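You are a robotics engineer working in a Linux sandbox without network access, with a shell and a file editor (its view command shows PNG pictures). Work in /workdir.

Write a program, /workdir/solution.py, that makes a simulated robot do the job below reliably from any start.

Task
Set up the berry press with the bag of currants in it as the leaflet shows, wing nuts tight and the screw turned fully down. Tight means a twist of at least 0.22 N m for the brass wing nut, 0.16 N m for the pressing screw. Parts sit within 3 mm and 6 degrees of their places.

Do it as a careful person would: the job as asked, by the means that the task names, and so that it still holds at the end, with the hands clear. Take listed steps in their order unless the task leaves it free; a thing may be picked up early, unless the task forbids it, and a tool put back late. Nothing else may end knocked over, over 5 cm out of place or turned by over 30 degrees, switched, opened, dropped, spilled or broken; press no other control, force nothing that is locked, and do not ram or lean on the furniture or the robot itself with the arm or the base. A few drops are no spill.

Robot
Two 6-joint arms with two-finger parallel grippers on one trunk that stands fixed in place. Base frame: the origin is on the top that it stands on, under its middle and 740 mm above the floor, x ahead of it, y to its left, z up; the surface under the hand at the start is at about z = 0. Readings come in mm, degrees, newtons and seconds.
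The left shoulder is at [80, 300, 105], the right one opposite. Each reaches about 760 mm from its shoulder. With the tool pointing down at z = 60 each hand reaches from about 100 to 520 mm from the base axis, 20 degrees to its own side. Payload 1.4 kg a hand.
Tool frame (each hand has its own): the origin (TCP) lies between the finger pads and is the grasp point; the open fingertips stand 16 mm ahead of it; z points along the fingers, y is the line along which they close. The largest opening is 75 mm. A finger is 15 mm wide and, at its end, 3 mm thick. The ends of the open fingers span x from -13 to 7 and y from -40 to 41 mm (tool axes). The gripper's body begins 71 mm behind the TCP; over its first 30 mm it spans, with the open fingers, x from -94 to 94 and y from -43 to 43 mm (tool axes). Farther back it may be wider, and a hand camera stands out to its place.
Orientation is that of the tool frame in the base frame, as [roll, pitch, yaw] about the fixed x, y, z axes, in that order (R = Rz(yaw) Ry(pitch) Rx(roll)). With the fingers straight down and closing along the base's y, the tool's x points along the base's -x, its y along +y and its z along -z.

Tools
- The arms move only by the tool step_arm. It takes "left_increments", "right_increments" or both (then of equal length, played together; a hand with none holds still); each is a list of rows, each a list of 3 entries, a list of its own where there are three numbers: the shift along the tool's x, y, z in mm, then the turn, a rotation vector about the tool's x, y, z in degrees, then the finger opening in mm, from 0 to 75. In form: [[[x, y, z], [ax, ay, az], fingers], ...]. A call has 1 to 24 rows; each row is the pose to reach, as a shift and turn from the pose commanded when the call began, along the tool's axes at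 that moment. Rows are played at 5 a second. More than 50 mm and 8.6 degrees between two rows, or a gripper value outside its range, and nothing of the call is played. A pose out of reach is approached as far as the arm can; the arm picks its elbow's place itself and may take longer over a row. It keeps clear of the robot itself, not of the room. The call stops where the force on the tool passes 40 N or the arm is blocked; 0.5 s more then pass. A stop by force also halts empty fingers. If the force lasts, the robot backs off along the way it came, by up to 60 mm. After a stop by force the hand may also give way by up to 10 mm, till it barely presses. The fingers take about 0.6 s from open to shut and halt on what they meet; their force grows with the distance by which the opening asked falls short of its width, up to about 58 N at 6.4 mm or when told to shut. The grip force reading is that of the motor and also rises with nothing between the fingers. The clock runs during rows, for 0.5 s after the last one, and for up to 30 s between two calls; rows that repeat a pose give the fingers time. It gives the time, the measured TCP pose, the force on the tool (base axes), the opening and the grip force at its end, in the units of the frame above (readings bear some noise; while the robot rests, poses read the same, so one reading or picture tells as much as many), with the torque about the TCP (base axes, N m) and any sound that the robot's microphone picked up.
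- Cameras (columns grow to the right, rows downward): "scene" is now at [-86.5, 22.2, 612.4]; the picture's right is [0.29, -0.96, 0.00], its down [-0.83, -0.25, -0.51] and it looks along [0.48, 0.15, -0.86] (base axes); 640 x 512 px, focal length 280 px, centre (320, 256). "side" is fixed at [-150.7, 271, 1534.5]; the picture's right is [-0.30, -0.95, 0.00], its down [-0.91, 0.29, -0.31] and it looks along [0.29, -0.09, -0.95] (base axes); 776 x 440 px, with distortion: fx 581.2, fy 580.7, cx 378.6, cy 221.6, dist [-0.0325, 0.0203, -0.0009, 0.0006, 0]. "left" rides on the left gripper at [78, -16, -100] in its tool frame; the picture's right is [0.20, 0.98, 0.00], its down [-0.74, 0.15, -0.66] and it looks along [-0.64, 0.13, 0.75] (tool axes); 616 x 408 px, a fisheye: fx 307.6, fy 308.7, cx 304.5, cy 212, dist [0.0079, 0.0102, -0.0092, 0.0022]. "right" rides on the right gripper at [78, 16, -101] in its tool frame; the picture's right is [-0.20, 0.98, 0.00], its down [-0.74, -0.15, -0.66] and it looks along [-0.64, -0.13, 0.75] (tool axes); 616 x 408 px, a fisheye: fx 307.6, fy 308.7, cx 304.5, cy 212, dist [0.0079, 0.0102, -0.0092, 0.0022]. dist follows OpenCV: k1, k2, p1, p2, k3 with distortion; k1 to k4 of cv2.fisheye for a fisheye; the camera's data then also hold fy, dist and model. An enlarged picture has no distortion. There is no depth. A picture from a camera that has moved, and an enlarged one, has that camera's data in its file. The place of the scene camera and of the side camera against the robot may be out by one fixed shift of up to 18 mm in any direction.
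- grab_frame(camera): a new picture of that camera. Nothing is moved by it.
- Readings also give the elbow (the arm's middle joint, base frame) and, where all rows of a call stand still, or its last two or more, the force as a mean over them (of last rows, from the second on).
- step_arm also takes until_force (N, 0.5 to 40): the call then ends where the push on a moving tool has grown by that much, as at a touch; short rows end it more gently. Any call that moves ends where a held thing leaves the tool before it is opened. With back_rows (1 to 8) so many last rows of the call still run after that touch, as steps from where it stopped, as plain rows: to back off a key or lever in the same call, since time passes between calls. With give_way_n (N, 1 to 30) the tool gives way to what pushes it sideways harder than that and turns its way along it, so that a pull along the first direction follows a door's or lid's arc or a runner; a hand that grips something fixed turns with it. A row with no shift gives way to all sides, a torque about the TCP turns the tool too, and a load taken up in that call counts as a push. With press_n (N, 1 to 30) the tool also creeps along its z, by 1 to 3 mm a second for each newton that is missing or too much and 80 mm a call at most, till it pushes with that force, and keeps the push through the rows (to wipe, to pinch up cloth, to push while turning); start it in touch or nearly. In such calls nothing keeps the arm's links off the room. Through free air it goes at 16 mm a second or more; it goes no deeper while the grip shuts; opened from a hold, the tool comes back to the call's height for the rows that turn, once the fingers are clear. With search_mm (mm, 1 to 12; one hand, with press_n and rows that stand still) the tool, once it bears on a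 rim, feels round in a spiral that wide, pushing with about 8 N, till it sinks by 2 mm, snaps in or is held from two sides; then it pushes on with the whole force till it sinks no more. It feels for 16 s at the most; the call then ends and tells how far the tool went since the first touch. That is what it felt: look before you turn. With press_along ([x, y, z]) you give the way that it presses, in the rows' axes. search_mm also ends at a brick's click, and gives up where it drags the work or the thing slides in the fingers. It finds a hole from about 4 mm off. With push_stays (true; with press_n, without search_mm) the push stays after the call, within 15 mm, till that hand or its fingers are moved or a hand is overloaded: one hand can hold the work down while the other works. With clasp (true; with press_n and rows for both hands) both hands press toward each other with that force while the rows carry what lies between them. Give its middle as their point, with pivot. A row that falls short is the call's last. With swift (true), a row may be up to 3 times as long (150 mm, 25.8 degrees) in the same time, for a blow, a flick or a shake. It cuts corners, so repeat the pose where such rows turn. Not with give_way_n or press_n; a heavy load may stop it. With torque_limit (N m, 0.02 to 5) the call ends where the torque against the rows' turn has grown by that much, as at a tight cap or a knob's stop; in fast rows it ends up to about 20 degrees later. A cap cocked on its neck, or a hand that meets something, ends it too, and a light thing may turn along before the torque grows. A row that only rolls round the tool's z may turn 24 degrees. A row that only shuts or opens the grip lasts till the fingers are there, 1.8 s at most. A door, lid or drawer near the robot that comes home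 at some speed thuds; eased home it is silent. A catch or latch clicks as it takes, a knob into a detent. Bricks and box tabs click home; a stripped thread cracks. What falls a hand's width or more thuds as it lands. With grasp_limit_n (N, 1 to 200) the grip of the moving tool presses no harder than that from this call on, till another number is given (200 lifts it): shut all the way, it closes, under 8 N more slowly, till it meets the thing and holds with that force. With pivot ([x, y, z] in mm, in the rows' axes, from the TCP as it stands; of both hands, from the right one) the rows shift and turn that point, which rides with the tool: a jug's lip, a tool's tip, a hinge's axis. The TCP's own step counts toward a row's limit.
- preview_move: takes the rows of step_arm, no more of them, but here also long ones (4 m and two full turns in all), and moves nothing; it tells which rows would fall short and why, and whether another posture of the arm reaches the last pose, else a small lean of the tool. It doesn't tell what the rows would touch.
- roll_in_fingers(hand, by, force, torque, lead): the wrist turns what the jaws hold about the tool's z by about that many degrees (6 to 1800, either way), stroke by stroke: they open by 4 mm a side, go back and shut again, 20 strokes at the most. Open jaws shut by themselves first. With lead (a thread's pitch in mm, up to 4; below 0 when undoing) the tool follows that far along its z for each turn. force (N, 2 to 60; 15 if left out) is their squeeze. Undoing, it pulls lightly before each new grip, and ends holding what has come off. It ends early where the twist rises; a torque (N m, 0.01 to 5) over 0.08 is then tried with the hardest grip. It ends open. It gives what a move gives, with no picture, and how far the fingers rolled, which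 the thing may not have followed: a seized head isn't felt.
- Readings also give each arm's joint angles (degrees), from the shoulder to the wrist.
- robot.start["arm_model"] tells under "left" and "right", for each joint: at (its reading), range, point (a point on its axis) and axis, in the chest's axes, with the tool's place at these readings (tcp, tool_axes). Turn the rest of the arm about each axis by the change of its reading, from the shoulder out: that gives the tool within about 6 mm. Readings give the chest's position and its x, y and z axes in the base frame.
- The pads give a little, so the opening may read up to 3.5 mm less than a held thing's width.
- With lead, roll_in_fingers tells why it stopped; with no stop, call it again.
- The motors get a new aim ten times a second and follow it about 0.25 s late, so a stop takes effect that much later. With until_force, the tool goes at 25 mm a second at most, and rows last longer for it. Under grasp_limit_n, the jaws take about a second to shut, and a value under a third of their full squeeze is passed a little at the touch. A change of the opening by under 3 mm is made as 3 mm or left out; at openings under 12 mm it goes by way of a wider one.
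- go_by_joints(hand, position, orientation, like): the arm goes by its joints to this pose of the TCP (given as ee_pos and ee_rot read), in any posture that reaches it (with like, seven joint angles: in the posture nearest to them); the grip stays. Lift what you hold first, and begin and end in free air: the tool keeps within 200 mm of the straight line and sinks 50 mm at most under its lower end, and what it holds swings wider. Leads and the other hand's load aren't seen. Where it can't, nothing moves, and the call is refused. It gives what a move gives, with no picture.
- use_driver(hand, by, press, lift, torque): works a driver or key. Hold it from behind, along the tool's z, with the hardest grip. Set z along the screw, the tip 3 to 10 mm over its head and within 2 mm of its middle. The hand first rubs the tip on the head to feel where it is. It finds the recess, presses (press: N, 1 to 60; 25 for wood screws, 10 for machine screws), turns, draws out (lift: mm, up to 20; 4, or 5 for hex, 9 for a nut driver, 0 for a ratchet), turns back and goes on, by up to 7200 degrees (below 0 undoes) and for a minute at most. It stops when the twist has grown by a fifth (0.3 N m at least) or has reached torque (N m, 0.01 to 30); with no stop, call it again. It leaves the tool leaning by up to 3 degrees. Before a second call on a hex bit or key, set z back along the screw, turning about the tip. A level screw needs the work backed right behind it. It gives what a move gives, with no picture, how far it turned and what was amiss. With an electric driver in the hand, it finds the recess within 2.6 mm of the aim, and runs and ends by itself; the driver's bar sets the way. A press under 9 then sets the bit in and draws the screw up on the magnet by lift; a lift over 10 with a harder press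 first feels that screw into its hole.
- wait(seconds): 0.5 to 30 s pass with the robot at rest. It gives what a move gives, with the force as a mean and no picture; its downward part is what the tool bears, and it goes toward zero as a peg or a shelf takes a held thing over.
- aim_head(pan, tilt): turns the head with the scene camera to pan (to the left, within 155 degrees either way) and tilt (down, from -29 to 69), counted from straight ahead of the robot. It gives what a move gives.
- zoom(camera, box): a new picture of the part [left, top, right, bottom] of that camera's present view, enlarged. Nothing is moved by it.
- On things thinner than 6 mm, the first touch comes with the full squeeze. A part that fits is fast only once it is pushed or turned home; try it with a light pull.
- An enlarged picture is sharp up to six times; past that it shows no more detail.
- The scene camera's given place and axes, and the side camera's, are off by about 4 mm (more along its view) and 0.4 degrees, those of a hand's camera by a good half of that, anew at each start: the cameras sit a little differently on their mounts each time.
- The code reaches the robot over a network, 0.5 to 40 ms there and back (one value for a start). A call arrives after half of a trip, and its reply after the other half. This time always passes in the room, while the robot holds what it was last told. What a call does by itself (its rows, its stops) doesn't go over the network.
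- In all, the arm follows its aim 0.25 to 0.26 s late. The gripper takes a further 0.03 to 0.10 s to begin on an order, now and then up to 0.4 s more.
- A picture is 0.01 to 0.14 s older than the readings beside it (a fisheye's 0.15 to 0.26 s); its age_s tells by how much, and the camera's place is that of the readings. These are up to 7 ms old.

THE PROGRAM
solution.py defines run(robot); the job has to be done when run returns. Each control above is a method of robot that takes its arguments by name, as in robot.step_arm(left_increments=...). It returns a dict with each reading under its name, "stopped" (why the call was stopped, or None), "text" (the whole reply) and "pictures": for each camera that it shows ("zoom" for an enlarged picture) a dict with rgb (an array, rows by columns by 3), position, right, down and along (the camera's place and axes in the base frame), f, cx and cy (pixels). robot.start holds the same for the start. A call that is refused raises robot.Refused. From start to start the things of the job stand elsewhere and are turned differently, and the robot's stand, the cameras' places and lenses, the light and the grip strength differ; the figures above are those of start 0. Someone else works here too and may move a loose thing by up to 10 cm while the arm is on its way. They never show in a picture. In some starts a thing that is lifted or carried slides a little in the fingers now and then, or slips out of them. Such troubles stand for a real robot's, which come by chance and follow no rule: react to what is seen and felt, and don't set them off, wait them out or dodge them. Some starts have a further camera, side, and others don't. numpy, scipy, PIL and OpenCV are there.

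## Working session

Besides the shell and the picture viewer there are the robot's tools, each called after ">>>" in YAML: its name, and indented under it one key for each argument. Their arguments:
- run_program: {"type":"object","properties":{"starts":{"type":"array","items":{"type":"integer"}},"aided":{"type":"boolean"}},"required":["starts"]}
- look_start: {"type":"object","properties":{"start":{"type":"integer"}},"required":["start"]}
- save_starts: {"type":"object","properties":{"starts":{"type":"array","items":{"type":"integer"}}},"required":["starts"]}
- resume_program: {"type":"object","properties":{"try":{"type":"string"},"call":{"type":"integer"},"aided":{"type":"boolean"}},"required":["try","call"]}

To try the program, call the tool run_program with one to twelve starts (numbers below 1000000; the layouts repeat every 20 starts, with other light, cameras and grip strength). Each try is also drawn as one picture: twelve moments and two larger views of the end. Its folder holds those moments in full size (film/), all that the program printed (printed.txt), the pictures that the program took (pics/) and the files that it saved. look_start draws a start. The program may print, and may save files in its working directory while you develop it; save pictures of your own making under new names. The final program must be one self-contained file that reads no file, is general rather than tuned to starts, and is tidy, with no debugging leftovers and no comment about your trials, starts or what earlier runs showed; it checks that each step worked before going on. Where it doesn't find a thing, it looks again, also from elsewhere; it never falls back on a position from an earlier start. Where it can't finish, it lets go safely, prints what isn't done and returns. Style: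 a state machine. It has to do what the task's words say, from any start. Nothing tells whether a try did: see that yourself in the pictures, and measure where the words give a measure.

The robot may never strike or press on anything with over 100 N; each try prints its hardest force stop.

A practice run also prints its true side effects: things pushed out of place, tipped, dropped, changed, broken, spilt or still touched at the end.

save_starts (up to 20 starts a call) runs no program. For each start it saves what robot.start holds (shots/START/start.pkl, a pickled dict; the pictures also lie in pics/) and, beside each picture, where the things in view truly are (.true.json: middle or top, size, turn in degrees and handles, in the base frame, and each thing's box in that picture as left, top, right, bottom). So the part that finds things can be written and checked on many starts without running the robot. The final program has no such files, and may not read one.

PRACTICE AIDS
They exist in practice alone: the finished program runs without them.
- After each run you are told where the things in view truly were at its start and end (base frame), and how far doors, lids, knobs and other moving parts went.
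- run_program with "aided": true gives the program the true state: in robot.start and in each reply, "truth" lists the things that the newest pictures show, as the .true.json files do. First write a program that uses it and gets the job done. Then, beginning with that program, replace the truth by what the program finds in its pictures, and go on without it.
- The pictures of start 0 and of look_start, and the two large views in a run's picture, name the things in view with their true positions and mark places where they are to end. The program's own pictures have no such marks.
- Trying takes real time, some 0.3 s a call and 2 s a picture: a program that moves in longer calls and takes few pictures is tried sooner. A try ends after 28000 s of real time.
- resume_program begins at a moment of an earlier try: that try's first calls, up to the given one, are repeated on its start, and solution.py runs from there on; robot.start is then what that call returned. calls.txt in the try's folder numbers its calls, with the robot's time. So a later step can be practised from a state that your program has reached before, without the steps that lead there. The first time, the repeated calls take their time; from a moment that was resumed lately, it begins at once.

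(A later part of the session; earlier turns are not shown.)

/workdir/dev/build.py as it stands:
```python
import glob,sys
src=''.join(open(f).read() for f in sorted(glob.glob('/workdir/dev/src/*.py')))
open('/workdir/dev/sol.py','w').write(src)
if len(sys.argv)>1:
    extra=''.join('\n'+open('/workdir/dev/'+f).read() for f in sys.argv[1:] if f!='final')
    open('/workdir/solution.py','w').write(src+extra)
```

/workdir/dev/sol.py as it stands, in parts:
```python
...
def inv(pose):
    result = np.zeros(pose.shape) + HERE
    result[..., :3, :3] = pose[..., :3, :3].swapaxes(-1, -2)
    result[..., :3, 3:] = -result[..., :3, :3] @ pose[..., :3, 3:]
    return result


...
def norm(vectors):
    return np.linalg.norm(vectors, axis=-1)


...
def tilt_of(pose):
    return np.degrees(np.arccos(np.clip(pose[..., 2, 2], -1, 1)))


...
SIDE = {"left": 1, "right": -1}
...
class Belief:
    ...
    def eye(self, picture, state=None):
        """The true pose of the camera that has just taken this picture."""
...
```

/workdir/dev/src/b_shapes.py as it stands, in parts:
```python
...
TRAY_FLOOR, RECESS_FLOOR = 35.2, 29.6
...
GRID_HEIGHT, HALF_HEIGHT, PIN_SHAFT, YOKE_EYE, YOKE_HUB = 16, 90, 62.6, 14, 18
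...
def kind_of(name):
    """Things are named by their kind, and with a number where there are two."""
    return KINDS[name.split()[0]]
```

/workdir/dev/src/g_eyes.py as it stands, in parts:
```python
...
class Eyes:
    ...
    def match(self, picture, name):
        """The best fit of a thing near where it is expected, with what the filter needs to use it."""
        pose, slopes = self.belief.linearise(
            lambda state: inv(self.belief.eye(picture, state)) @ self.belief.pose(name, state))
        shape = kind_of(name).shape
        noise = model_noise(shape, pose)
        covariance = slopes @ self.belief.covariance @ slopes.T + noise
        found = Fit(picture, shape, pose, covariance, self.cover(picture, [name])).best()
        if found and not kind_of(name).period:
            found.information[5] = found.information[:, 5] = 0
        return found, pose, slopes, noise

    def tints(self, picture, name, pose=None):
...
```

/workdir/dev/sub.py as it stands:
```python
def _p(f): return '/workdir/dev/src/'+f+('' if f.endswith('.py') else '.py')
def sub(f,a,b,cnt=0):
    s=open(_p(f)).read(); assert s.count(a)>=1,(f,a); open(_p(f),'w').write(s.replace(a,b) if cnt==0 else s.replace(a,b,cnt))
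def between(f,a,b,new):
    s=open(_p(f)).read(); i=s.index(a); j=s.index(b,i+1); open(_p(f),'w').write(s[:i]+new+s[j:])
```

View /workdir/m.png

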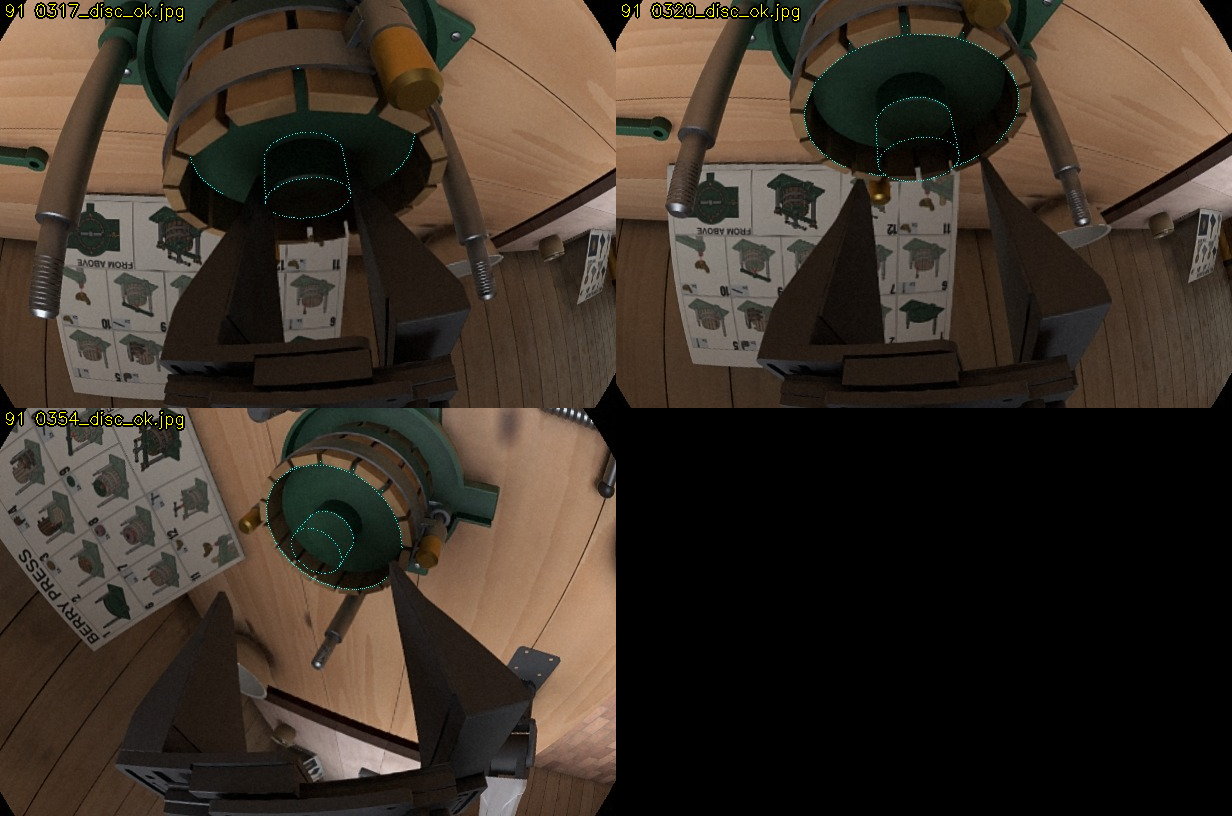

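```bash
cd /workdir/dev && sed -n 300,402p src/i_job.py; cat src/h_places.py
```

```text
    def grasp(self):
        hand, grasp = self.hand, self.move.grasp
        self.rig.glide(hand, self.grasping(18), 40)
        if not self.look_at_pick(0.5):
            return self.hunt
        for _ in range(4):
            self.rig.glide(hand, self.grasping(), 30)
            self.look_at_pick()
            miss = norm(self.grasping()[:3, 3] - self.belief.pose(hand)[:3, 3])
            if miss < 1.5 or norm(self.rig.force(hand)) > HINDRANCE:
                break
        if miss > STRAY:
            raise Trouble(f"the {hand} hand does not get to the {self.kind}")
        gap = self.rig.grip(hand, 0, 3, grasp_limit_n=kind_of(self.name).squeeze)
        if not (self.gripping() if grasp.rough else grasp.width - 4.5 < gap < grasp.width + 3.5):
            raise Trouble(f"the fingers shut to {gap:.0f} mm, not on the {self.kind}")
        self.belief.hand_on(self.name, hand, inv(grasp.tool), (1, 0, 1, 0, 1, grasp.round), (0.5, 0.3, 0.5, 1, 1, 1),
                            inv(grasp.tool) @ grasp.frame)
        if self.way is CORRECTION:
            self.look(SLIP)
            return self.fit
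        self.rig.nudge(hand, (0, 0, self.move.lift), 50)
        self.look(SLIP)
        return self.carry

    # ---- putting down

    def gripping(self):
        return self.rig.gap[self.hand] > min(self.move.grasp.width - 4, 5)

    def watch(self, picture, name):
        """Measure a part that has been put in its place. The basket is light, and a touch may swing it."""
        most = on_top(4, 4) if name.startswith(("half", "pin")) else on_top(1, 1)
        return self.eyes.follow(picture, name, on_top(0.3, 0.2), most)

    def look(self, doubt):
        """Measure the held part in the fingers, and what it goes to."""
        if not self.gripping():
            raise Trouble(f"the {self.kind} has slipped out of the fingers")
        picture = self.rig.picture(self.hand)
        if self.move.final and norm(self.belief.relative(self.name, "press")[:2, 3]) < 130:
            self.eyes.measure(picture, "press")
            for guide in self.step.guides:
                self.watch(picture, self.done[guide])
        return self.eyes.follow(picture, self.name, doubt, 4 * SLIP)

    def placing(self, stop, deeper=0):
        return shift(z=-deeper) @ self.target(stop) @ self.belief.relative(self.hand, self.name)

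    def miss(self, stop):
        """How far the foot of the part is from a stop: sideways, and its highest point upward."""
        kind = kind_of(self.name)
        foot = kind.shape.corners[kind.shape.corners[:, 2] < 1]
        misses = apply(self.belief.pose(self.name), foot) - apply(self.target(stop), foot)
        return norm(misses[:, :2]).max() if kind.period else norm(misses[:, :2].mean(0)), misses[:, 2].mean()

    def hindered(self):
        """Whether the held part has run into something, which pushes on the tool or prises the fingers apart."""
        return norm(self.rig.force(self.hand)) > HINDRANCE or self.rig.gap[self.hand] > self.held_gap + 1.5

    def steer(self, stop):
        """Bring the held part to a stop, looking and correcting. Says if it got there."""
        for attempt in range(10):
            self.rig.glide(self.hand, self.placing(stop), 30, stop.hop)
            if not self.look(SLIP / 4):
                return False
            sideways, upward = self.miss(stop)
            if max(sideways, abs(upward) / 2) < stop.tolerance * (1 + 0.08 * attempt):
                return True
            if self.hindered() or attempt and sideways > 1.5 * STRAY:
                break
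        return stop is self.way[-1] and sideways < STRAY and upward < 2.5

    def push(self, stop):
        """Lower the held part to a stop, along whatever guides it. Says if it got there."""
        for deeper in (0, 2.5, 5):
            if self.miss(stop)[1] > min(deeper, 2.5):
                aim = self.rig.readings_for(self.hand, self.placing(stop, stop.beyond + deeper))
                self.rig.line(self.hand, aim, stop.speed, until_force=stop.force)
                self.look(SLIP / 3)
        if self.miss(stop)[1] > 2.5 and self.troubles[self.title] % 2:
            self.rig.feel(self.hand)
            self.look(SLIP)
        sideways, upward = self.miss(stop)
        return sideways < STRAY and upward <= 2.5

    def carry(self):
        self.rig.go(self.hand, self.belief.joints_for(self.hand, self.placing(self.way[0])))
        seen = self.look(SLIP)
        if not self.move.final:
            return self.set_down
        if not seen:
            raise Trouble(f"the {self.kind} is not to be seen in the fingers")
        return self.fit

    def set_down(self):
        """Lower the held part on to the table, or as near to it as the hand gets."""
        height = apply(self.belief.pose(self.name), kind_of(self.name).shape.corners)[:, 2].min()
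        self.rig.nudge(self.hand, (0, 0, -height), 25, until_force=HINDRANCE)
        self.look(SLIP / 3)
        return self.release



# ---------------------------------------------------------------------------------- the leaflet

GRID_SEAT, HALF_SEAT = RECESS_FLOOR + 0.2, TRAY_FLOOR + 1
PIN_SEAT = HALF_SEAT + TOP_LUG - PIN_SHAFT
BAG_SEAT = GRID_SEAT + GRID_HEIGHT
DISC_SEAT = BAG_SEAT + 53
NUT_START, NUT_SEAT, NUT_PITCH = 168.6, POST_SHOULDER + YOKE_EYE, 1.75
SCREW_START, SCREW_SEAT, SCREW_PITCH = 156.3, DISC_SEAT + 27.5, 6


@dataclass(frozen=True)
class Stop:
    """A point on a part's way, given from its seat. It is steered there to a tolerance, or with none, pushed there.

    A push ends at so much force, and aims beyond the stop where the part has to bear firmly on its seat.
    """
    up: float
    tolerance: float = 0
    aside: float = 0
    guided: bool = True
    hop: float = 0
    speed: float = 25
    force: float = 14
    beyond: float = 0

    @property
    def offset(self):
        return shift(0, self.aside, self.up)


@dataclass(frozen=True, eq=False)
class Step:
    """A step of the leaflet: where a part is put, in the press's axes, and the way by which it comes there.

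    At guided stops the part lines up with those of the guiding steps, in the given shares of their twist.
    A threaded part is then turned down by its travel.
    """
    title: str
    seat: np.ndarray
    way: tuple
    guides: tuple = ()
    shares: tuple = (1, 1, 0, 0, 0, 1)
    travel: float = 0

    @property
    def kind(self):
        return self.title.split()[-1]

    @property
    def seats(self):
        """The seat in each of the turns that it allows."""
        return self.seat @ (turn(Z, np.arange(0, 360, 15)) if self.travel else symmetries(KINDS[self.kind]))


BASKET = ("left half", "right half")
PIN_WAY = (Stop(80), Stop(66, 0.8, hop=6), *(Stop(up, speed=10, force=8) for up in (57, 47, 32, 21, 11)),
           Stop(4, 1.2, guided=False))
NUT_WAY = (Stop(23), Stop(11.5, 0.9, hop=6), Stop(1))
STEPS = (
    Step("grid", shift(z=GRID_SEAT), (Stop(36), Stop(9.5, 1, hop=6), Stop(0.5))),
    Step("left half", shift(z=HALF_SEAT) @ turn(Z, 90), (Stop(32, 0, 7), Stop(13, 2.5, 3), Stop(0.8, 1)),
         ("grid",), (0.6, 0, 0, 0, 0, 0)),
    Step("right half", shift(z=HALF_SEAT) @ turn(Z, -90),
         (Stop(74, 0, -14), Stop(62, 2, -19.5), Stop(30, 2.5, -19.5), Stop(3, 2.5, -19), Stop(0.5, 1.3, -18),
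          Stop(0.5, 1.1, -0.3)), ("left half",), (0.8, 0.5, 1, 0, 0, 0.6)),
    Step("front pin", shift(-LUG_SPACING, 0, PIN_SEAT), PIN_WAY, BASKET),
    Step("back pin", shift(LUG_SPACING, 0, PIN_SEAT), PIN_WAY, BASKET),
    Step("bag", shift(z=BAG_SEAT), (Stop(100), Stop(86, 2.5), Stop(40), Stop(8), Stop(2, 0.8))),
    Step("disc", shift(z=DISC_SEAT), (Stop(48), Stop(32, 0.9, hop=6), Stop(22), Stop(1, guided=False)), BASKET),
    Step("yoke", shift(z=POST_SHOULDER), (Stop(48), Stop(36, 0.8, hop=6), Stop(25), Stop(0.5))),
    Step("left nut", shift(0, POST_SPACING, NUT_START), NUT_WAY, travel=NUT_START - NUT_SEAT),
    Step("right nut", shift(0, -POST_SPACING, NUT_START), NUT_WAY, travel=NUT_START - NUT_SEAT),
    Step("screw", shift(z=SCREW_START), (Stop(22), Stop(10, 1.2, hop=6), Stop(0, beyond=2.5)), ("yoke",),
         travel=SCREW_START - SCREW_SEAT),
)
```

```bash
cd /workdir/dev && cat x_dev.py; W=190 ./lg 045_start91 312 325; W=190 ./lg 045_start91 350 358; ls /workdir/runs/045_start91/ /workdir/runs/045_start91/st | head -60; ls /workdir/runs/045_start91/kp | head -30
```

```text
# ======================= development hooks
import pickle as _pk, time as _tm, glob as _gl, os as _os, sys as _sys, types as _ty, traceback as _tb, json as _js
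np.set_printoptions(precision=1,suppress=True,linewidth=200)
_CFG=_js.load(open('/workdir/dev/cfg.json'))
_LOG=open('log.txt','w',buffering=1); _S={'n':0,'t':0.,'pic':0}
def log(*a): print(f"[{_S['n']} {_S['t']:.0f}]",*a,file=_LOG)
def _f(v): return ' '.join(f'{x:.1f}' for x in v)
class _Proxy:
    def __init__(s,r): s._r=r; s.start=r.start; s.Refused=r.Refused
    def __getattr__(s,k):
        def call(**a):
            if k=='step_arm' and _S.get('drop') is not None:
                key=[x for x in a if x.endswith('increments')][0]; rows=a[key]
                if _S['drop']>=len(rows): _S['drop']-=len(rows)
                else:
                    n=_S.pop('drop'); rows=(rows+[rows[-1]]*3)[:n+3]; rows=[[r[0],r[1],(_S['open'] if i>=n else 0.)] for i,r in enumerate(rows)][:24]
                    s._r.step_arm(**{key:rows}); r=s._r.step_arm(**{key:[[[0,0,0],[0,0,0],_S['open']]]*2+[[[0,0,0],[0,0,0],0.]]*4}); _S['n']+=2; _S['t']=r['time']
                    r['stopped']='forced: held thing left'; log('  > FORCED DROP @',_f(r[key.split('_')[0]+'_ee_pos']),'gap',r[key.split('_')[0]+'_finger_gap']); return r
            r=getattr(s._r,k)(**a); _S['n']+=1
            _S['t']=r.get('time',_S['t'])
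            if r.get('truth'): _S['truth']=r['truth']
            if k not in('grab_frame','zoom','aim_head'):
                h=a.get('hand') or ('left' if 'left_increments' in a else 'right'); rows=a.get(h+'_increments')
                opt=' '.join(f'{x}={np.round(y,2) if not isinstance(y,str) else y}' for x,y in a.items() if not x.endswith('increments'))
                extra=[l for l in r['text'].split('\n') if l and not l.startswith(('left_','right_','time','chest','head','left joints allow','right joints allow'))]
                log('  >',k,h[0],(f'{len(rows)}r {_f(rows[-1][0])} | {_f(rows[-1][1])} g{rows[-1][2]:.0f}' if rows else ''),opt or '','@',_f(r[h+'_ee_pos']),'F',_f(r[h+'_ft_force']),'M',' '.join(f'{x:.2f}' for x in r[h+'_moment']),'gap',r[h+'_finger_gap'],r[h+'_grasp_force'],(r['stopped'] or '')[:130],' / '.join(l for l in extra if not l.startswith(('stopped in','stops so far')))[:300])
            return r
        return call
def _draw(eyes,pic,name,tag):
    b=eyes.belief; im=pic.rgb.copy()
    if name in b.places:
        T=inv(b.eye(pic))@b.pose(name); f=Fit(pic,kind_of(name).shape,T,np.zeros((6,6)),eyes.cover(pic,[name]))
        for u,v in f.trace(T)[1].round().astype(int): im[v,u]=(0,255,255)
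    _os.makedirs('ov',exist_ok=True); cv2.imwrite(f"ov/{_S['n']:04d}_{name.replace(' ','')}_{tag}.jpg",im[:,:,::-1],[1,92])
_m0,_ab0,_id0=Eyes.match,Eyes.absorb,Eyes.identify
def _match(s,p,n):
    r=_m0(s,p,n); _S['m']=r; return r
def _absorb(s,*m): _S['m']=m; return _ab0(s,*m)
def _seer(f0):
    def _measure(s,p,n,*a,**k):
        ok=f0(s,p,n,*a,**k); f,pose=_S['m'][:2]; b=s.belief; par=b.places[n].parent
        c=shift(*kind_of(n).shape.centre)
        log('    see',p.camera[0],n,'OK' if ok else 'NO',f'q{f.quality:.2f} v{f.in_view:.2f} inn {_f(untwist(inv(pose@c)@f.pose@c))}' if f else '',f'| on {par} {_f(b.value(n))}',f"| press {_f(untwist(b.relative(n,'press')))}" if 'press' in b.places and n!='press' and norm(b.relative(n,'press')[:2,3])<125 else f'| at {_f(b.pose(n)[:3,3])}')
        if _CFG.get('draw') and (n not in('press',) or not ok or _CFG['draw']>1): _draw(s,p,n,'ok' if ok else 'no')
        return ok
    return _measure
def _identify(s,n,v):
    _id0(s,n,v); log('    identify',n,(f"q{_S['m'][0].quality:.2f} " if _S['m'][0] else '')+_f(s.belief.middle(n)) if n in s.belief.places else 'NO')
_sift0,_disc0,_tint0=Eyes.sift,Eyes.discover,Eyes.tints
def _sift(s,n,g):
    r=_sift0(s,n,g)
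    if _S.get('disc') and g: log('      sift',' | '.join(f"{x.score:.2f}{'L' if x.leaning else ''} q{x.quality:.2f} t{tilt_of(x.pose):.0f} {' '.join(f'{v:.0f}' for v in apply(x.pose,[kind_of(n).shape.centre])[0])}" for x in sorted(g,key=lambda x:-x.score-x.quality)[:4]))
    return r
def _discover(s,n,p,pt):
    _S['disc']=1; t=_tm.time()
    if _CFG.get('keepd',1):
        _os.makedirs('kp',exist_ok=True)
        q=Picture.__new__(Picture); q.__dict__.update({k:x for k,x in p.__dict__.items() if k not in('image','edges','light','colours')})
        with open(f"kp/d{_S['n']:04d}.pkl",'wb') as f: _P(f).dump((s.belief,dict(s.rig.gap),q,n,pt))
    ok=_disc0(s,n,p,pt); _S['disc']=0; log('    discover',p.camera[0],n,_f(pt),f"FOUND {_f(s.belief.middle(n))} tilt {tilt_of(s.belief.pose(n)):.0f}" if ok else 'NO',f'{_tm.time()-t:.0f}s'); _draw(s,p,n,'disc'); return ok
def _tint(s,p,n,pose=None):
    t=_tint0(s,p,n,pose)
    if pose is None or not _sys._getframe(2).f_code.co_name=='sift': log("      tint",n,*(f"{x:.2f}" for x in t))
    return t
Eyes.sift,Eyes.discover,Eyes.tints=_sift,_discover,_tint
_ho0=Belief.hand_on
def _hand_on(s,name,parent,*a):
    _ho0(s,name,parent,*a); _S.pop('drop',None); j=_S['job']; dropped=j.__dict__.setdefault('dropped',set())
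    if parent in SIDE and j.way is not CORRECTION and j.title not in dropped and _CFG.get('drops'):
        rg=np.random.default_rng([_S['start'],len(j.done),_CFG.get('seed',0)]); dropped.add(j.title)
        if rg.random()<_CFG['drops'].get(j.kind,0): _S['drop']=int(rg.integers(*_CFG.get('droprows',(3,30)))); _S['open']=float(min(j.move.grasp.width+22,75))
Belief.hand_on=_hand_on
if _CFG.get('noturn'):
    def _skip(s): s.done[s.title]=s.name; return s.plan
    Job.prepare_nut=Job.prepare_screw=_skip
Eyes.match,Eyes.absorb,Eyes.identify,Eyes.measure,Eyes.follow=_match,_absorb,_identify,_seer(Eyes.measure),_seer(Eyes.follow)
class _P(_pk.Pickler):
    def persistent_id(s,o):
        if isinstance(o,_Proxy): return 'robot'
        if isinstance(o,type) and globals().get(o.__name__) is o and o.__module__==__name__: return 'c:'+o.__name__
class _U(_pk.Unpickler):
    def persistent_load(s,i): return s.robot if i=='robot' else globals()[i[2:]]
def _save(job,state):
    _os.makedirs('st',exist_ok=True); rig=job.rig; reply=rig.reply; rig.reply={k:v for k,v in reply.items() if k!='pictures'}
    view=rig.view; v=Picture.__new__(Picture); v.__dict__.update({k:x for k,x in view.__dict__.items() if k not in('image','edges','light','colours')}); v.rgb=None; rig.view=v
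    with open(f"st/{_S['n']:04d}_{_S['t']:.2f}_{state}.pkl",'wb') as f: _P(f).dump(job)
    rig.reply,rig.view=reply,view
def _wrap_state(name):
    f0=getattr(Job,name)
    def f(s,*a):
        if not a:
            _S['job']=s
            if name=='release': _S.pop('drop',None)
            if _S.get('saved')!=_S['n'] and _sys._getframe(1).f_code.co_name=='run': _save(s,name); _S['saved']=_S['n']
            m=s.move
            log('==',name,'|',s.step.title if s.step else 'END',s.name,(f'{m.hand} lean {m.grasp.lean} w{m.grasp.width} cost {m.cost:.1f} final {m.final}' if m and name=='approach' else ''),f'wall {_tm.time()-_S["w"]:.0f}')
            if name=='plan' and len(s.done)>=_CFG.get('stop',99): return None
        try: return f0(s,*a)
        except Trouble as e: log('!! Trouble',e); raise
    f.__name__=name; setattr(Job,name,f)
for _n in _CFG['states']:
    if hasattr(Job,_n): _wrap_state(_n)
_p0=Rig.picture
def _picture(s,c):
    p=_p0(s,c)
    if _CFG.get('keep') and c!='scene':
        _os.makedirs('kp',exist_ok=True)
        with open(f"kp/{_S['n']:04d}.pkl",'wb') as f: _P(f).dump((s.belief,dict(s.gap),p))
    return p
Rig.picture=_picture
def run(robot):
    _S['start']=int(_os.getcwd().split('_start')[-1].split('_')[0]); _S['w']=_tm.time(); r=_Proxy(robot); t=robot.start['time']; _S['t']=t
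    try:
        if t<0.5: job=Job(r); job.run()
        else:
            start=_os.getcwd().split('_start')[-1].split('_')[0]; best=None
            for f in sorted(_gl.glob(f'/workdir/runs/*_start{start}/st/*.pkl')+_gl.glob(f'/workdir/runs/*_start{start}_*/st/*.pkl')):
                n,tt,state=_os.path.basename(f)[:-4].split('_',2)
                if abs(float(tt)-t)<0.9 and int(n)==_CFG.get('call',int(n)):
                    u=_U(open(f,'rb')); u.robot=r; j=u.load()
                    d=sum(norm(j.rig.read[h][:3,3]-robot.start[h+'_ee_pos']) for h in SIDE if h+'_ee_pos' in robot.start)+abs(float(tt)-t)
                    if best is None or d<=best[0]: best=(d,f,j,int(n),state)
            d,f,job,_S['n'],state=best; log('resumed',f,d); state=_CFG.get('state') or state
            job.__dict__.setdefault('attempts',Counter()); job.belief.__dict__.setdefault('last_seen',{}); job.eyes.__dict__.setdefault('doubtful',set())
            for k,v in _CFG.get('set',{}).items(): job.__dict__.setdefault(k,eval(v))
            job.begin=getattr(job,state) if hasattr(job,state) else _ty.MethodType(globals()[state],job); b=job.begin; del job.begin
            Job.begin=lambda s:b(); job.run()
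    except Exception as e: log(_tb.format_exc()); print(repr(e)[:200])
    log('FINAL',{k:_f(untwist(job.belief.relative(v,'press'))) for k,v in job.done.items()})
    print('done',len(job.done),dict(job.troubles),dict(job.corrections),f"sim {_S['t']:.0f} wall {_tm.time()-_S['w']:.0f} calls {_S['n']} rss {__import__('resource').getrusage(0).ru_maxrss>>10}")
[312 400] >r 4r 2.4 -0.2 1.6 | 0.7 -1.3 1.8 g0 @ 303.2 -11.7 156.7 F 2.6 3.4 -2.5 M -0.06 0.09 0.05 gap 37.6 59.1 
[313 400] see r press OK q0.79 v0.32 inn 0.2 -0.1 0.3 0.0 -0.1 -0.1 | at 299.9 0.2 0.0
[313 400] see r half 1 OK q0.73 v0.11 inn 0.1 -0.2 -0.2 -0.0 -0.1 0.0 | press 1.0 0.7 35.9 0.0 -0.3 89.8
[313 400] see r half 2 OK q0.73 v0.33 inn 0.1 0.0 0.4 0.2 0.2 -0.1 | press 1.2 0.6 36.0 0.1 -0.2 -91.0
[313 400] see r disc OK q0.59 v0.84 inn 0.6 -0.3 -0.3 0.1 0.3 -0.6 | press 0.2 1.1 129.6 -0.1 0.7 43.8
[314 402] >r 3r 3.2 -0.7 8.5 | -0.3 -0.6 -0.6 g0 until_force=14 @ 303.8 -12.1 146.4 F 3.7 4.1 -3.0 M -0.04 0.06 0.00 gap 37.6 58.9 
[315 402] see r press OK q0.76 v0.33 inn 0.3 -0.0 -0.1 -0.0 -0.0 -0.1 | at 299.9 0.2 0.0
[315 402] see r half 1 OK q0.76 v0.14 inn 0.0 -0.1 -0.2 0.1 -0.1 0.1 | press 1.1 0.7 35.9 0.0 -0.3 89.9
[315 402] see r half 2 OK q0.73 v0.40 inn 0.0 0.1 -0.0 0.1 0.1 0.0 | press 1.2 0.5 36.0 0.1 -0.2 -90.9
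[315 402] see r disc OK q0.61 v0.73 inn 0.6 0.0 -1.1 -0.0 0.4 2.0 | press 0.9 1.0 118.9 0.1 0.4 44.3
[316 404] >r 6r 8.6 -0.3 18.6 | -0.1 -0.4 0.0 g0 until_force=14 @ 303.5 -12.2 126.8 F 3.5 4.2 -1.1 M -0.11 0.15 -0.04 gap 37.6 59.1 
[317 404] see r press OK q0.77 v0.34 inn 0.0 0.2 0.2 0.1 0.0 -0.1 | at 299.9 0.2 0.0
[317 404] see r half 1 OK q0.65 v0.24 inn -0.1 0.0 0.3 -0.0 0.0 0.0 | press 1.1 0.7 35.9 0.0 -0.3 89.9
[317 404] see r half 2 OK q0.71 v0.54 inn -0.0 0.1 0.0 0.1 0.1 -0.0 | press 1.2 0.5 36.0 0.1 -0.2 -91.0
[317 404] see r disc OK q0.49 v0.44 inn -0.5 0.5 0.5 -0.1 -0.7 -0.0 | press 0.7 0.7 99.3 0.3 -0.6 44.6
[317 404] == release | disc disc wall 541
[318 405] >r 1r 0.0 0.0 0.0 g53 @ 303.4 -12.5 126.4 F -0.4 -1.2 -2.3 M 0.01 0.00 0.02 gap 52.6 0.1 
[319 407] >r 5r -6.9 -0.4 -38.3 | 0.2 0.3 0.7 g53 @ 301.8 -13.0 167.6 F -0.7 -1.1 -3.4 M 0.07 0.01 0.02 gap 52.6 0.1 
[319 407] == check | disc disc wall 545
[320 407] see r press OK q0.81 v0.26 inn 0.0 -0.1 -0.1 -0.1 0.2 0.1 | at 299.9 0.2 0.0
[320 407] see r half 1 OK q0.62 v0.34 inn -0.3 0.5 0.4 0.2 -0.0 0.0 | press 1.0 0.7 35.9 0.0 -0.3 89.8
[320 407] see r half 2 OK q0.68 v0.39 inn -0.0 -0.0 0.1 0.1 0.1 -0.0 | press 1.2 0.5 36.1 0.1 -0.2 -91.0
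[320 407] see r pin 1 OK q0.50 v0.31 inn 0.1 1.2 -0.7 1.6 0.1 1.3 | press -70.6 1.3 52.8 0.1 -0.5 29.8
[320 407] see r pin 1 OK q0.50 v0.31 inn 0.1 1.2 -0.7 1.6 0.1 1.3 | press -70.6 1.3 52.8 0.1 -0.5 29.8
[320 407] see r pin 2 OK q0.79 v0.23 inn 0.2 0.5 -0.4 0.0 0.6 0.1 | press 72.5 0.2 53.3 -0.0 0.0 -0.5
[320 407] see r pin 2 OK q0.79 v0.23 inn 0.2 0.5 -0.4 0.0 0.6 0.1 | press 72.5 0.2 53.3 -0.0 0.0 -0.5
[320 407] see r disc OK q0.65 v0.68 inn -3.3 1.6 24.1 -0.3 0.1 2.8 | press -2.7 -0.9 122.7 -0.3 -0.0 44.6
[320 407] == plan | yoke disc wall 546
[320 407] == approach | disc disc right lean 24 w37 cost 1.0 final True wall 546
[321 409] >r 6r 0.9 -3.7 -24.8 | -4.9 3.5 -13.2 g53 @ 294.9 -22.5 191.5 F -1.5 -2.2 -2.2 M 0.05 -0.05 -0.01 gap 52.6 0.1 
[322 409] see r press OK q0.82 v0.23 inn -0.9 0.3 -0.6 -0.1 0.1 0.3 | at 299.9 0.2 0.0
[322 409] see r disc OK q0.64 v0.84 inn -1.0 -0.8 1.7 -0.0 -0.0 1.8 | press -2.7 -1.3 123.3 -0.3 -0.1 44.7
[322 409] == grasp | disc disc wall 549
[323 411] >r 4r 4.2 0.4 21.9 | -0.3 0.3 -0.7 g53 @ 295.6 -19.9 169.5 F 0.9 1.4 2.8 M -0.05 0.00 -0.03 gap 52.6 0.1 
[324 411] see r press OK q0.82 v0.20 inn -0.1 -0.1 -1.3 -0.1 0.2 0.1 | at 299.9 0.2 0.0
[324 411] see r disc OK q0.63 v0.75 inn -0.5 -0.6 -0.0 0.1 -0.1 -2.4 | press -2.7 -1.5 123.4 -0.3 -0.1 45.0
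[325 412] >r 5r 2.3 -0.8 19.3 | -0.3 -0.3 -0.5 g53 @ 299.9 -16.1 150.3 F -3.7 -2.2 -1.9 M 0.00 -0.03 -0.08 gap 52.6 0.1 
[350 449] >r 9r 87.5 -339.1 -61.5 | 27.0 -3.6 34.3 g20 @ -214.9 -693.0 184.6 F -0.6 -2.4 1.4 M 0.07 -0.03 -0.05 gap 20.0 0.2 
[350 449] == hunt | disc disc wall 588
[351 454] >r 24r 573.1 211.3 -516.9 | -73.5 -34.3 -150.8 g20 @ 398.5 -182.3 207.4 F 0.7 0.2 1.0 M 0.05 0.01 0.02 gap 20.0 0.1 
[352 456] >r 6r -50.9 162.6 -77.4 | -3.1 -9.8 -37.8 g20 @ 274.2 -44.1 218.0 F -1.0 -2.3 -2.6 M 0.06 0.05 0.02 gap 20.0 0.1 
[353 457] >r 1r 0.0 0.0 0.0 g75 @ 274.5 -44.5 218.5 F 0.0 1.0 1.0 M 0.04 0.06 -0.02 gap 74.8 0.1 
[354 457] see r press OK q0.71 v0.30 inn -0.3 0.2 -0.2 0.0 -0.0 0.0 | at 299.8 1.0 0.0
[354 457] see r disc OK q0.66 v0.79 inn -0.7 -6.1 10.8 12.8 12.3 1.2 | press -1.3 -2.3 124.3 0.1 -0.7 -0.6
[354 457] tint disc 0.64
[354 457] == audit | disc disc wall 597
[355 460] >r 2r -3.0 11.5 -7.3 | 0.0 0.3 -0.3 g75 @ 261.1 -41.9 219.7 F 1.0 2.4 0.3 M -0.02 0.05 0.04 gap 74.8 0.0 
[356 460] see r half 1 OK q0.62 v0.25 inn 0.4 0.3 0.6 -0.0 -0.2 -0.0 | press 1.0 0.6 35.9 0.0 -0.3 89.8
[356 460] see r half 2 OK q0.72 v0.73 inn -0.5 0.2 -0.3 0.1 0.2 0.3 | press 1.3 0.5 36.1 0.1 -0.2 -90.8
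[356 460] see r pin 1 OK q0.47 v0.47 inn 0.5 0.7 -0.2 0.6 -0.2 0.9 | press -70.5 1.4 52.8 0.2 -0.4 29.8
[356 460] see r pin 1 OK q0.47 v0.47 inn 0.5 0.7 -0.2 0.6 -0.2 0.9 | press -70.5 1.4 52.8 0.2 -0.4 29.8
[356 460] see r pin 2 OK q0.71 v0.43 inn 0.6 0.3 0.4 0.1 -1.0 0.2 | press 72.8 0.0 53.4 -0.0 -0.0 -0.5
[356 460] see r pin 2 OK q0.71 v0.43 inn 0.6 0.3 0.4 0.1 -1.0 0.2 | press 72.8 0.0 53.4 -0.0 -0.0 -0.5
[356 460] == plan | yoke disc wall 600
[357 466] >r 24r 683.2 220.4 -129.2 | 57.2 45.7 150.7 g75 @ 77.1 -749.9 203.5 F -0.3 5.0 -2.6 M -0.01 0.08 -0.03 gap 74.8 0.0 
[358 468] >r 8r 108.9 -284.8 -13.5 | 21.5 1.4 37.1 g75 @ -221.0 -685.9 177.9 F -0.1 0.5 1.2 M 0.04 0.00 -0.02 gap 74.8 0.0 
[358 468] == approach | disc disc left lean 24 w37 cost 1.2 final True wall 607
/workdir/runs/045_start91/:
calls.txt
film
film.png
log.txt
ov
pics
printed.txt
solution.py
st

/workdir/runs/045_start91/st:
0003_11.00_survey.pkl
0031_37.10_calibrate.pkl
0055_81.20_sweep.pkl
0067_112.40_plan.pkl
0069_115.90_grasp.pkl
0076_122.50_carry.pkl
0078_128.00_fit.pkl
0084_133.40_release.pkl
0086_136.10_check.pkl
0087_136.10_plan.pkl
0089_141.70_grasp.pkl
0096_148.10_carry.pkl
0098_151.20_fit.pkl
0106_156.90_release.pkl
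0108_159.70_check.pkl
0109_159.70_plan.pkl
0111_167.70_grasp.pkl
0122_175.90_carry.pkl
0124_179.80_set_down.pkl
0126_181.60_release.pkl
0129_184.20_plan.pkl
0131_187.90_grasp.pkl
0138_194.60_carry.pkl
0141_202.30_fit.pkl
0157_215.90_release.pkl
0159_218.80_check.pkl
0160_218.80_plan.pkl
0162_221.40_grasp.pkl
0170_227.30_fit.pkl
0178_232.10_release.pkl
0180_234.80_check.pkl
0181_234.80_plan.pkl
0183_243.40_approach.pkl
0185_247.10_grasp.pkl
0196_255.40_carry.pkl
0198_260.00_fit.pkl
0214_277.40_release.pkl
0216_280.30_check.pkl
0220_284.20_plan.pkl
0222_289.50_grasp.pkl
0229_295.90_carry.pkl
0231_300.30_fit.pkl
0251_318.70_release.pkl
0253_321.60_check.pkl
0257_326.30_plan.pkl
0259_334.70_approach.pkl
0262_341.10_grasp.pkl
0269_348.10_carry.pklls: cannot access '/workdir/runs/045_start91/kp': No such file or directory
```

```bash
cd /workdir/dev && grep -n "class Fit" -A135 src/c_vision.py
```

```text
150:class Fit:
151-    """Fits a shape to a picture, near an expected pose with a given covariance of its twist."""
152-
153-    def __init__(self, picture, shape, pose, covariance, covered):
154-        self.picture, self.shape, self.pose, self.covered = picture, shape, pose, covered
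155-        self.covariance = covariance + 1e-6 * np.eye(6)
156-        distance = norm(apply(pose, [shape.centre]))[0]
157-        self.spacing = max(2.5 * distance / picture.focal[0], shape.radius / 45)
158-        self.edge_count = max(len(outline(shape, pose, self.spacing)[0]), 1)
159-        self.expected = self.trace(pose)
160-
161-    def trace(self, pose):
162-        """The visible edge points, their pixels, their outward normals in the picture, and which are contours."""
163-        points, tangents, contours = outline(self.shape, pose, self.spacing)
164-        seen = apply(pose, points)
165-        pixels = self.picture.project(seen)
166-        keep = self.picture.shows(pixels) & (seen[:, 2] > 15)
167-        keep[keep] = ~self.covered(seen[keep])
168-        along = self.picture.project(apply(pose, (points + 0.05 * tangents)[keep])) - pixels[keep]
169-        return points[keep], pixels[keep], along[:, ::-1] * (-1, 1) / (norm(along)[:, None] + 1e-12), contours[keep]
170-
171-    def guesses(self):
172-        """The best twists on a lattice over the ways in which the body's picture is uncertain."""
173-        points, pixels, normals, _ = self.expected
174-        if len(points) < 12:
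175-            return []
176-        some = slice(None, None, len(points) // 150 + 1)
177-        points, pixels, normals = points[some], pixels[some], normals[some]
178-        root = np.linalg.cholesky(self.covariance)
179-        motion = self.picture.motion(self.pose, points) @ root
180-        _, spreads, modes = np.linalg.svd(np.einsum("ni,nij->nj", normals, motion) / np.sqrt(len(points)), False)
181-        if spreads[0] < 1:
182-            return [np.zeros(6)]
183-        step = 1.5
184-        while np.prod(2 * np.round(3.2 * spreads / step) + 1) > 30000:
185-            step *= 1.15
186-        counts = np.round(3.2 * spreads / step)
187-        lattice = np.stack(np.meshgrid(*[np.arange(-n, n + 1) * step / s for n, s in zip(counts, spreads + 1e-9)]), -1)
188-        lattice = lattice.reshape(-1, 6)
189-        lattice = lattice[norm(lattice) < 4]
190-        moved = (lattice @ modes).astype(np.float32) @ motion.reshape(-1, 6).T.astype(np.float32)
191-        moved = moved.reshape(len(lattice), -1, 2) + (pixels + 0.5).astype(np.float32)
192-        columns, rows = np.moveaxis(np.clip(moved, 0, self.picture.size - 1).astype(np.int32), -1, 0)
193-        scores = self.picture.edges[edge_bin(normals), rows, columns].mean(1) - 0.003 * norm(lattice) ** 2
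194-        found, least = [], scores.max() - 0.06
195-        while len(found) < 3 and scores.max() > least:
196-            best = lattice[scores.argmax()]
197-            found.append(root @ (best @ modes))
198-            scores[norm((lattice - best) * spreads) < 2.5 * step] = -1
199-        return found
200-
201-    def refine(self, guess):
202-        """Fit the twist, and with it how much fatter than it is the body shows."""
203-        prior = block_diag(np.linalg.inv(self.covariance), 1 / FATNESS ** 2)
204-        for widths in ((3, 2), (1.4, 1), (0.8, 0.8)):
205-            pose = self.pose @ twist(guess)
206-            points, pixels, normals, contours = self.trace(pose)
207-            if len(points) < 12:
208-                return None
209-            slopes = np.c_[np.einsum("ni,nij->nj", normals, self.picture.motion(pose, points)), contours]
210-            offsets, clarity = self.picture.crossings(pixels, normals, int(3 * widths[0] + 2))
211-            change = np.zeros(7)
212-            for width in np.repeat(widths, 4):
213-                misses = offsets - (slopes @ change)[:, None]
214-                votes = clarity * np.exp(-0.5 * (misses / width) ** 2)
215-                weights = 1 / (votes.sum(1) + 0.15) / max(width, 1) ** 2
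216-                information = slopes.T @ (slopes * (weights * votes.sum(1))[:, None])
217-                pull = slopes.T @ (weights * (votes * misses).sum(1))
218-                change += np.linalg.solve(information + prior, pull - prior @ (np.r_[guess, 0] + change))
219-            guess = untwist(inv(self.pose) @ pose @ twist(change[:6]))
220-        shared = information[6, :6]
221-        information = information[:6, :6] - np.outer(shared, shared) / (information + prior)[6, 6]
222-        unbiased = np.linalg.solve(information + 0.05 * np.eye(6), prior[:6, :6] @ guess)
223-        quality = (clarity * (abs(misses) < 1.2)).max(1).sum() / max(len(points), 0.7 * len(self.expected[0]))
224-        return Match(self.pose @ twist(guess + unbiased), information, quality, len(points) / self.edge_count)
225-
226-    def best(self):
227-        matches = filter(None, map(self.refine, self.guesses()))
228-        return max(matches, key=lambda match: match.quality, default=None)
229-
230-
231-def colour_maps(rgb):
232-    """How much each pixel has of each colour, judged against the wood of the table."""
233-    red, green, blue = np.moveaxis(np.log(cv2.blur(rgb, (3, 3)) + np.float32(8)), -1, 0)
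234-    tints = np.stack([green - red, blue - green, (red + green + blue) / 3])
235-    wood = (abs(tints[:2] + 0.3) < 0.2).all(0)
236-    if wood.any():
237-        wood &= tints[2] >= np.percentile(tints[2][wood], 40)
238-        tints -= np.median(tints[:, wood], 1)[:, None, None]
239-    greener, bluer, lighter = tints
240-    excess = (greener - 0.35, np.minimum(bluer - greener, bluer) - 0.14, -bluer - 0.33,
241-              np.minimum(-lighter - 0.3, 0.22 - greener),
242-              np.minimum.reduce([-lighter - 0.1, greener + bluer - 0.08, 0.4 - greener]),
243-              np.minimum.reduce([greener - 0.12, bluer - 0.1, lighter + 0.4]))
244-    return np.clip(0.5 + 6 * np.stack(excess), 0, 1)
245-
246-
247-@cache
248-def template(shape, bearing, height):
249-    """Edge points, points along their tangents and surface points of a body, seen from a direction in its own axes."""
250-    pose = inv(shift(*shape.centre) @ turn(Z, bearing) @ turn(Y, -height) @ shift(600))
251-    points, tangents, _ = outline(shape, pose, shape.radius / 15)
252-    surface = shape.cloud(shape.radius / 6)
253-    surface = surface[~hidden(apply(pose, surface), [(shape, pose)])]
254-    some, few = (np.linspace(0, len(rows) - 1, count).astype(int) for rows, count in ((points, 72), (surface, 24)))
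255-    return np.vstack([points[some], points[some] + tangents[some], surface[few]])
256-
257-
258-class TopView:
259-    """A picture laid flat on the table, in which things are sought at every place and turn within a square."""
260-    SIZE, LEVEL, CELL, STEP = 528, 15, 120, 4
261-    FULL, UNSEEN = 100, 22
262-
263-    def __init__(self, picture, eye, covered, centre, reach, margin):
264-        self.picture, self.eye, self.centre, self.reach = picture, eye[:3, 3], np.array(centre[:2]), reach
265-        self.corner, self.pixel = self.centre - reach - margin, 2 * (reach + margin) / self.SIZE
266-        axis = np.arange(self.SIZE) * self.pixel
267-        points = apply(inv(eye) @ shift(*self.corner, self.LEVEL), np.stack(np.meshgrid(axis, axis, [0]), -1)[:, :, 0])
268-        pixels = picture.project(points).astype(np.float32)
269-        edges = edge_maps(cv2.remap(picture.image, pixels, None, cv2.INTER_LINEAR), 3)
270-        colours = [cv2.remap(layer, pixels, None, cv2.INTER_LINEAR) for layer in picture.colours]
271-        self.maps = np.round(self.FULL * np.concatenate([edges, colours])).astype(np.int8)
272-        self.maps[:, ~picture.shows(pixels, 3)] = self.UNSEEN
273-        self.rays = 1.2 * points[2::5, 2::5]
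274-        self.hide(covered)
275-
276-    def hide(self, covered):
277-        """Leave out what something else covers."""
278-        unseen = covered(self.rays.reshape(-1, 3)).reshape(self.rays.shape[:2]).astype(np.uint8)
279-        unseen = cv2.resize(unseen, self.maps.shape[1:], interpolation=cv2.INTER_NEAREST)
280-        self.maps[:, cv2.dilate(unseen, np.ones((5, 5), np.uint8)) > 0] = self.UNSEEN
281-
282-    def seen_at(self, point, height):
283-        """The place at a height that lies in line with a point, from the eye."""
284-        return (self.eye + (point - self.eye) * (self.eye[2] - height) / (self.eye[2] - point[2]))[:2]
285-
```

```bash
cd /workdir/dev && cp -r src src_bak11 && grep -n "def held_by" -A4 src/d_belief.py; grep -n "disc" src/b_shapes.py src/e_planner.py; grep -n "HALF_HEIGHT\b" src/b_shapes.py | head -3; grep -n "def tilt_of" -A4 src/a_geometry.py; grep -n "TRAY_FLOOR" src/b_shapes.py | head -3
```

```text
108:    def held_by(self, hand):
109-        return next((name for name, place in self.places.items() if place.parent == hand), None)
110-
111-    def eye(self, picture, state=None):
112-        """The true pose of the camera that has just taken this picture."""
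src/b_shapes.py:129:def disc_solids():
src/b_shapes.py:227:    "disc": Kind(Shape(disc_solids()), "green", 0),
src/b_shapes.py:239:PARTS = ("half 1", "half 2", "bag", "disc", "yoke", "grid", "screw", "nut 1", "nut 2", "pin 1", "pin 2")
src/e_planner.py:87:def disc_grasps():
src/e_planner.py:121:GRASPS = {"grid": grid_grasps, "half": half_grasps, "pin": pin_grasps, "bag": bag_grasps, "disc": disc_grasps,
85:GRID_HEIGHT, HALF_HEIGHT, PIN_SHAFT, YOKE_EYE, YOKE_HUB = 16, 90, 62.6, 14, 18
112:    solids = [box((53, 59.4), (-9.6, 9.6), (0, HALF_HEIGHT), turn(Z, STAVE * (k - 3.5))) for k in range(8)]
80:def tilt_of(pose):
81-    return np.degrees(np.arccos(np.clip(pose[..., 2, 2], -1, 1)))
82-
83-
84-# ---------------------------------------------------------------------------------- the arms
83:TRAY_FLOOR, RECESS_FLOOR = 35.2, 29.6
93:              lathe([(0, 27.6), (55, 27.6), (55, 32.5), (84.9, 32.5), (84.9, TRAY_FLOOR), (52.8, TRAY_FLOOR),
```

```bash
cd /workdir/dev && export OMP_NUM_THREADS=1 && python3 - <<'E'
from sub import *
sub('g_eyes.py','''        if found and not kind_of(name).period:
            found.information[5] = found.information[:, 5] = 0
        return found, pose, slopes, noise
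''','''        if found and name == "disc" and self.only_rim(self.belief.eye(picture) @ found.pose):
            found = None
        if found and not kind_of(name).period:
            found.information[5] = found.information[:, 5] = 0
        return found, pose, slopes, noise

    def only_rim(self, pose):
        """Whether a fit takes the basket's rim for the edge of the disc, which can't lie flat in the mouth."""
        if "press" not in self.belief.places or self.belief.places["disc"].parent in SIDE:
            return False
        pose = inv(self.belief.pose("press")) @ pose
        return abs(pose[2, 3] - TRAY_FLOOR - HALF_HEIGHT) < 12 and norm(pose[:2, 3]) < 10 and tilt_of(pose) < 6
''',1)
E
./cf stop=8 call=319; python3 build.py x_dev.py; sed -n 129,134p src/b_shapes.py
```

```text
def disc_solids():
    return [lathe([(0, 0), (51.4, 0), (51.4, 6.1), (18.1, 6.1), (18.1, 28), (0, 28)], sides=48)]


def yoke_solids():
    solids = [tube(8.5, 16.9, 0, YOKE_HUB, sides=32)]
```

>>> resume_program:
  try: "045_start91"
  call: 319

```text
start 91: the program ran to its end; ended at 435 s after 27 calls; force stops 0; side effects: none; picture: runs/046_start91/film.png
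truly, at the start (base frame, mm): wooden drain grid middle [507.0, 290.0, 8.0], turned -93.0 degrees; stave basket half middle [140.0, 121.0, 45.0], turned -76.0 degrees; stave basket half middle [263.0, 377.0, 45.0], turned 37.0 degrees; brass-headed pin middle [245.0, -342.0, 47.0], turned -97.0 degrees; brass-headed pin middle [239.0, -398.0, 47.0], turned -97.0 degrees; tied bag of currants middle [441.0, 137.0, 37.0], turned -139.0 degrees; green pressing disc middle [297.0, -232.0, 14.0], turned -120.0 degrees; green yoke middle [459.0, -333.0, 9.0], turned -97.0 degrees; brass wing nut middle [139.0, -426.0, 11.0], turned -7.0 degrees; brass wing nut middle [289.0, -468.0, 11.0], turned -131.0 degrees; pressing screw middle [115.0, -90.0, 10.0], turned -92.0 degrees; pin holder middle [280.0, -375.0, 20.0], turned -97.0 degrees; must basin middle [640.0, 480.0, 43.0], turned -90.0 degrees; berry press leaflet middle [637.0, -40.0, 133.0], turned -86.0 degrees
truly, at the end (base frame, mm): wooden drain grid middle [301.0, 0.0, 38.0], turned -90.0 degrees; stave basket half middle [301.0, 27.0, 81.0], turned -90.0 degrees; stave basket half middle [301.0, -26.0, 81.0], turned 89.0 degrees; brass-headed pin middle [373.0, 0.0, 94.0], turned -61.0 degrees; brass-headed pin middle [229.0, 1.0, 94.0], turned -16.0 degrees; tied bag of currants middle [300.0, 1.0, 83.0], turned -159.0 degrees; green pressing disc middle [301.0, 1.0, 112.0], turned -104.0 degrees; green yoke middle [300.0, 1.0, 153.0], turned -90.0 degrees; brass wing nut middle [139.0, -426.0, 11.0], turned -7.0 degrees; brass wing nut middle [289.0, -468.0, 11.0], turned -131.0 degrees; pressing screw middle [115.0, -90.0, 10.0], turned -92.0 degrees; berry press leaflet middle [637.0, -40.0,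 133.0], turned -86.0 degrees; pin holder middle [280.0, -375.0, 20.0], turned -97.0 degrees
done 8 {} {'left half': 1} sim 435 wall 52 calls 346 rss 163
```

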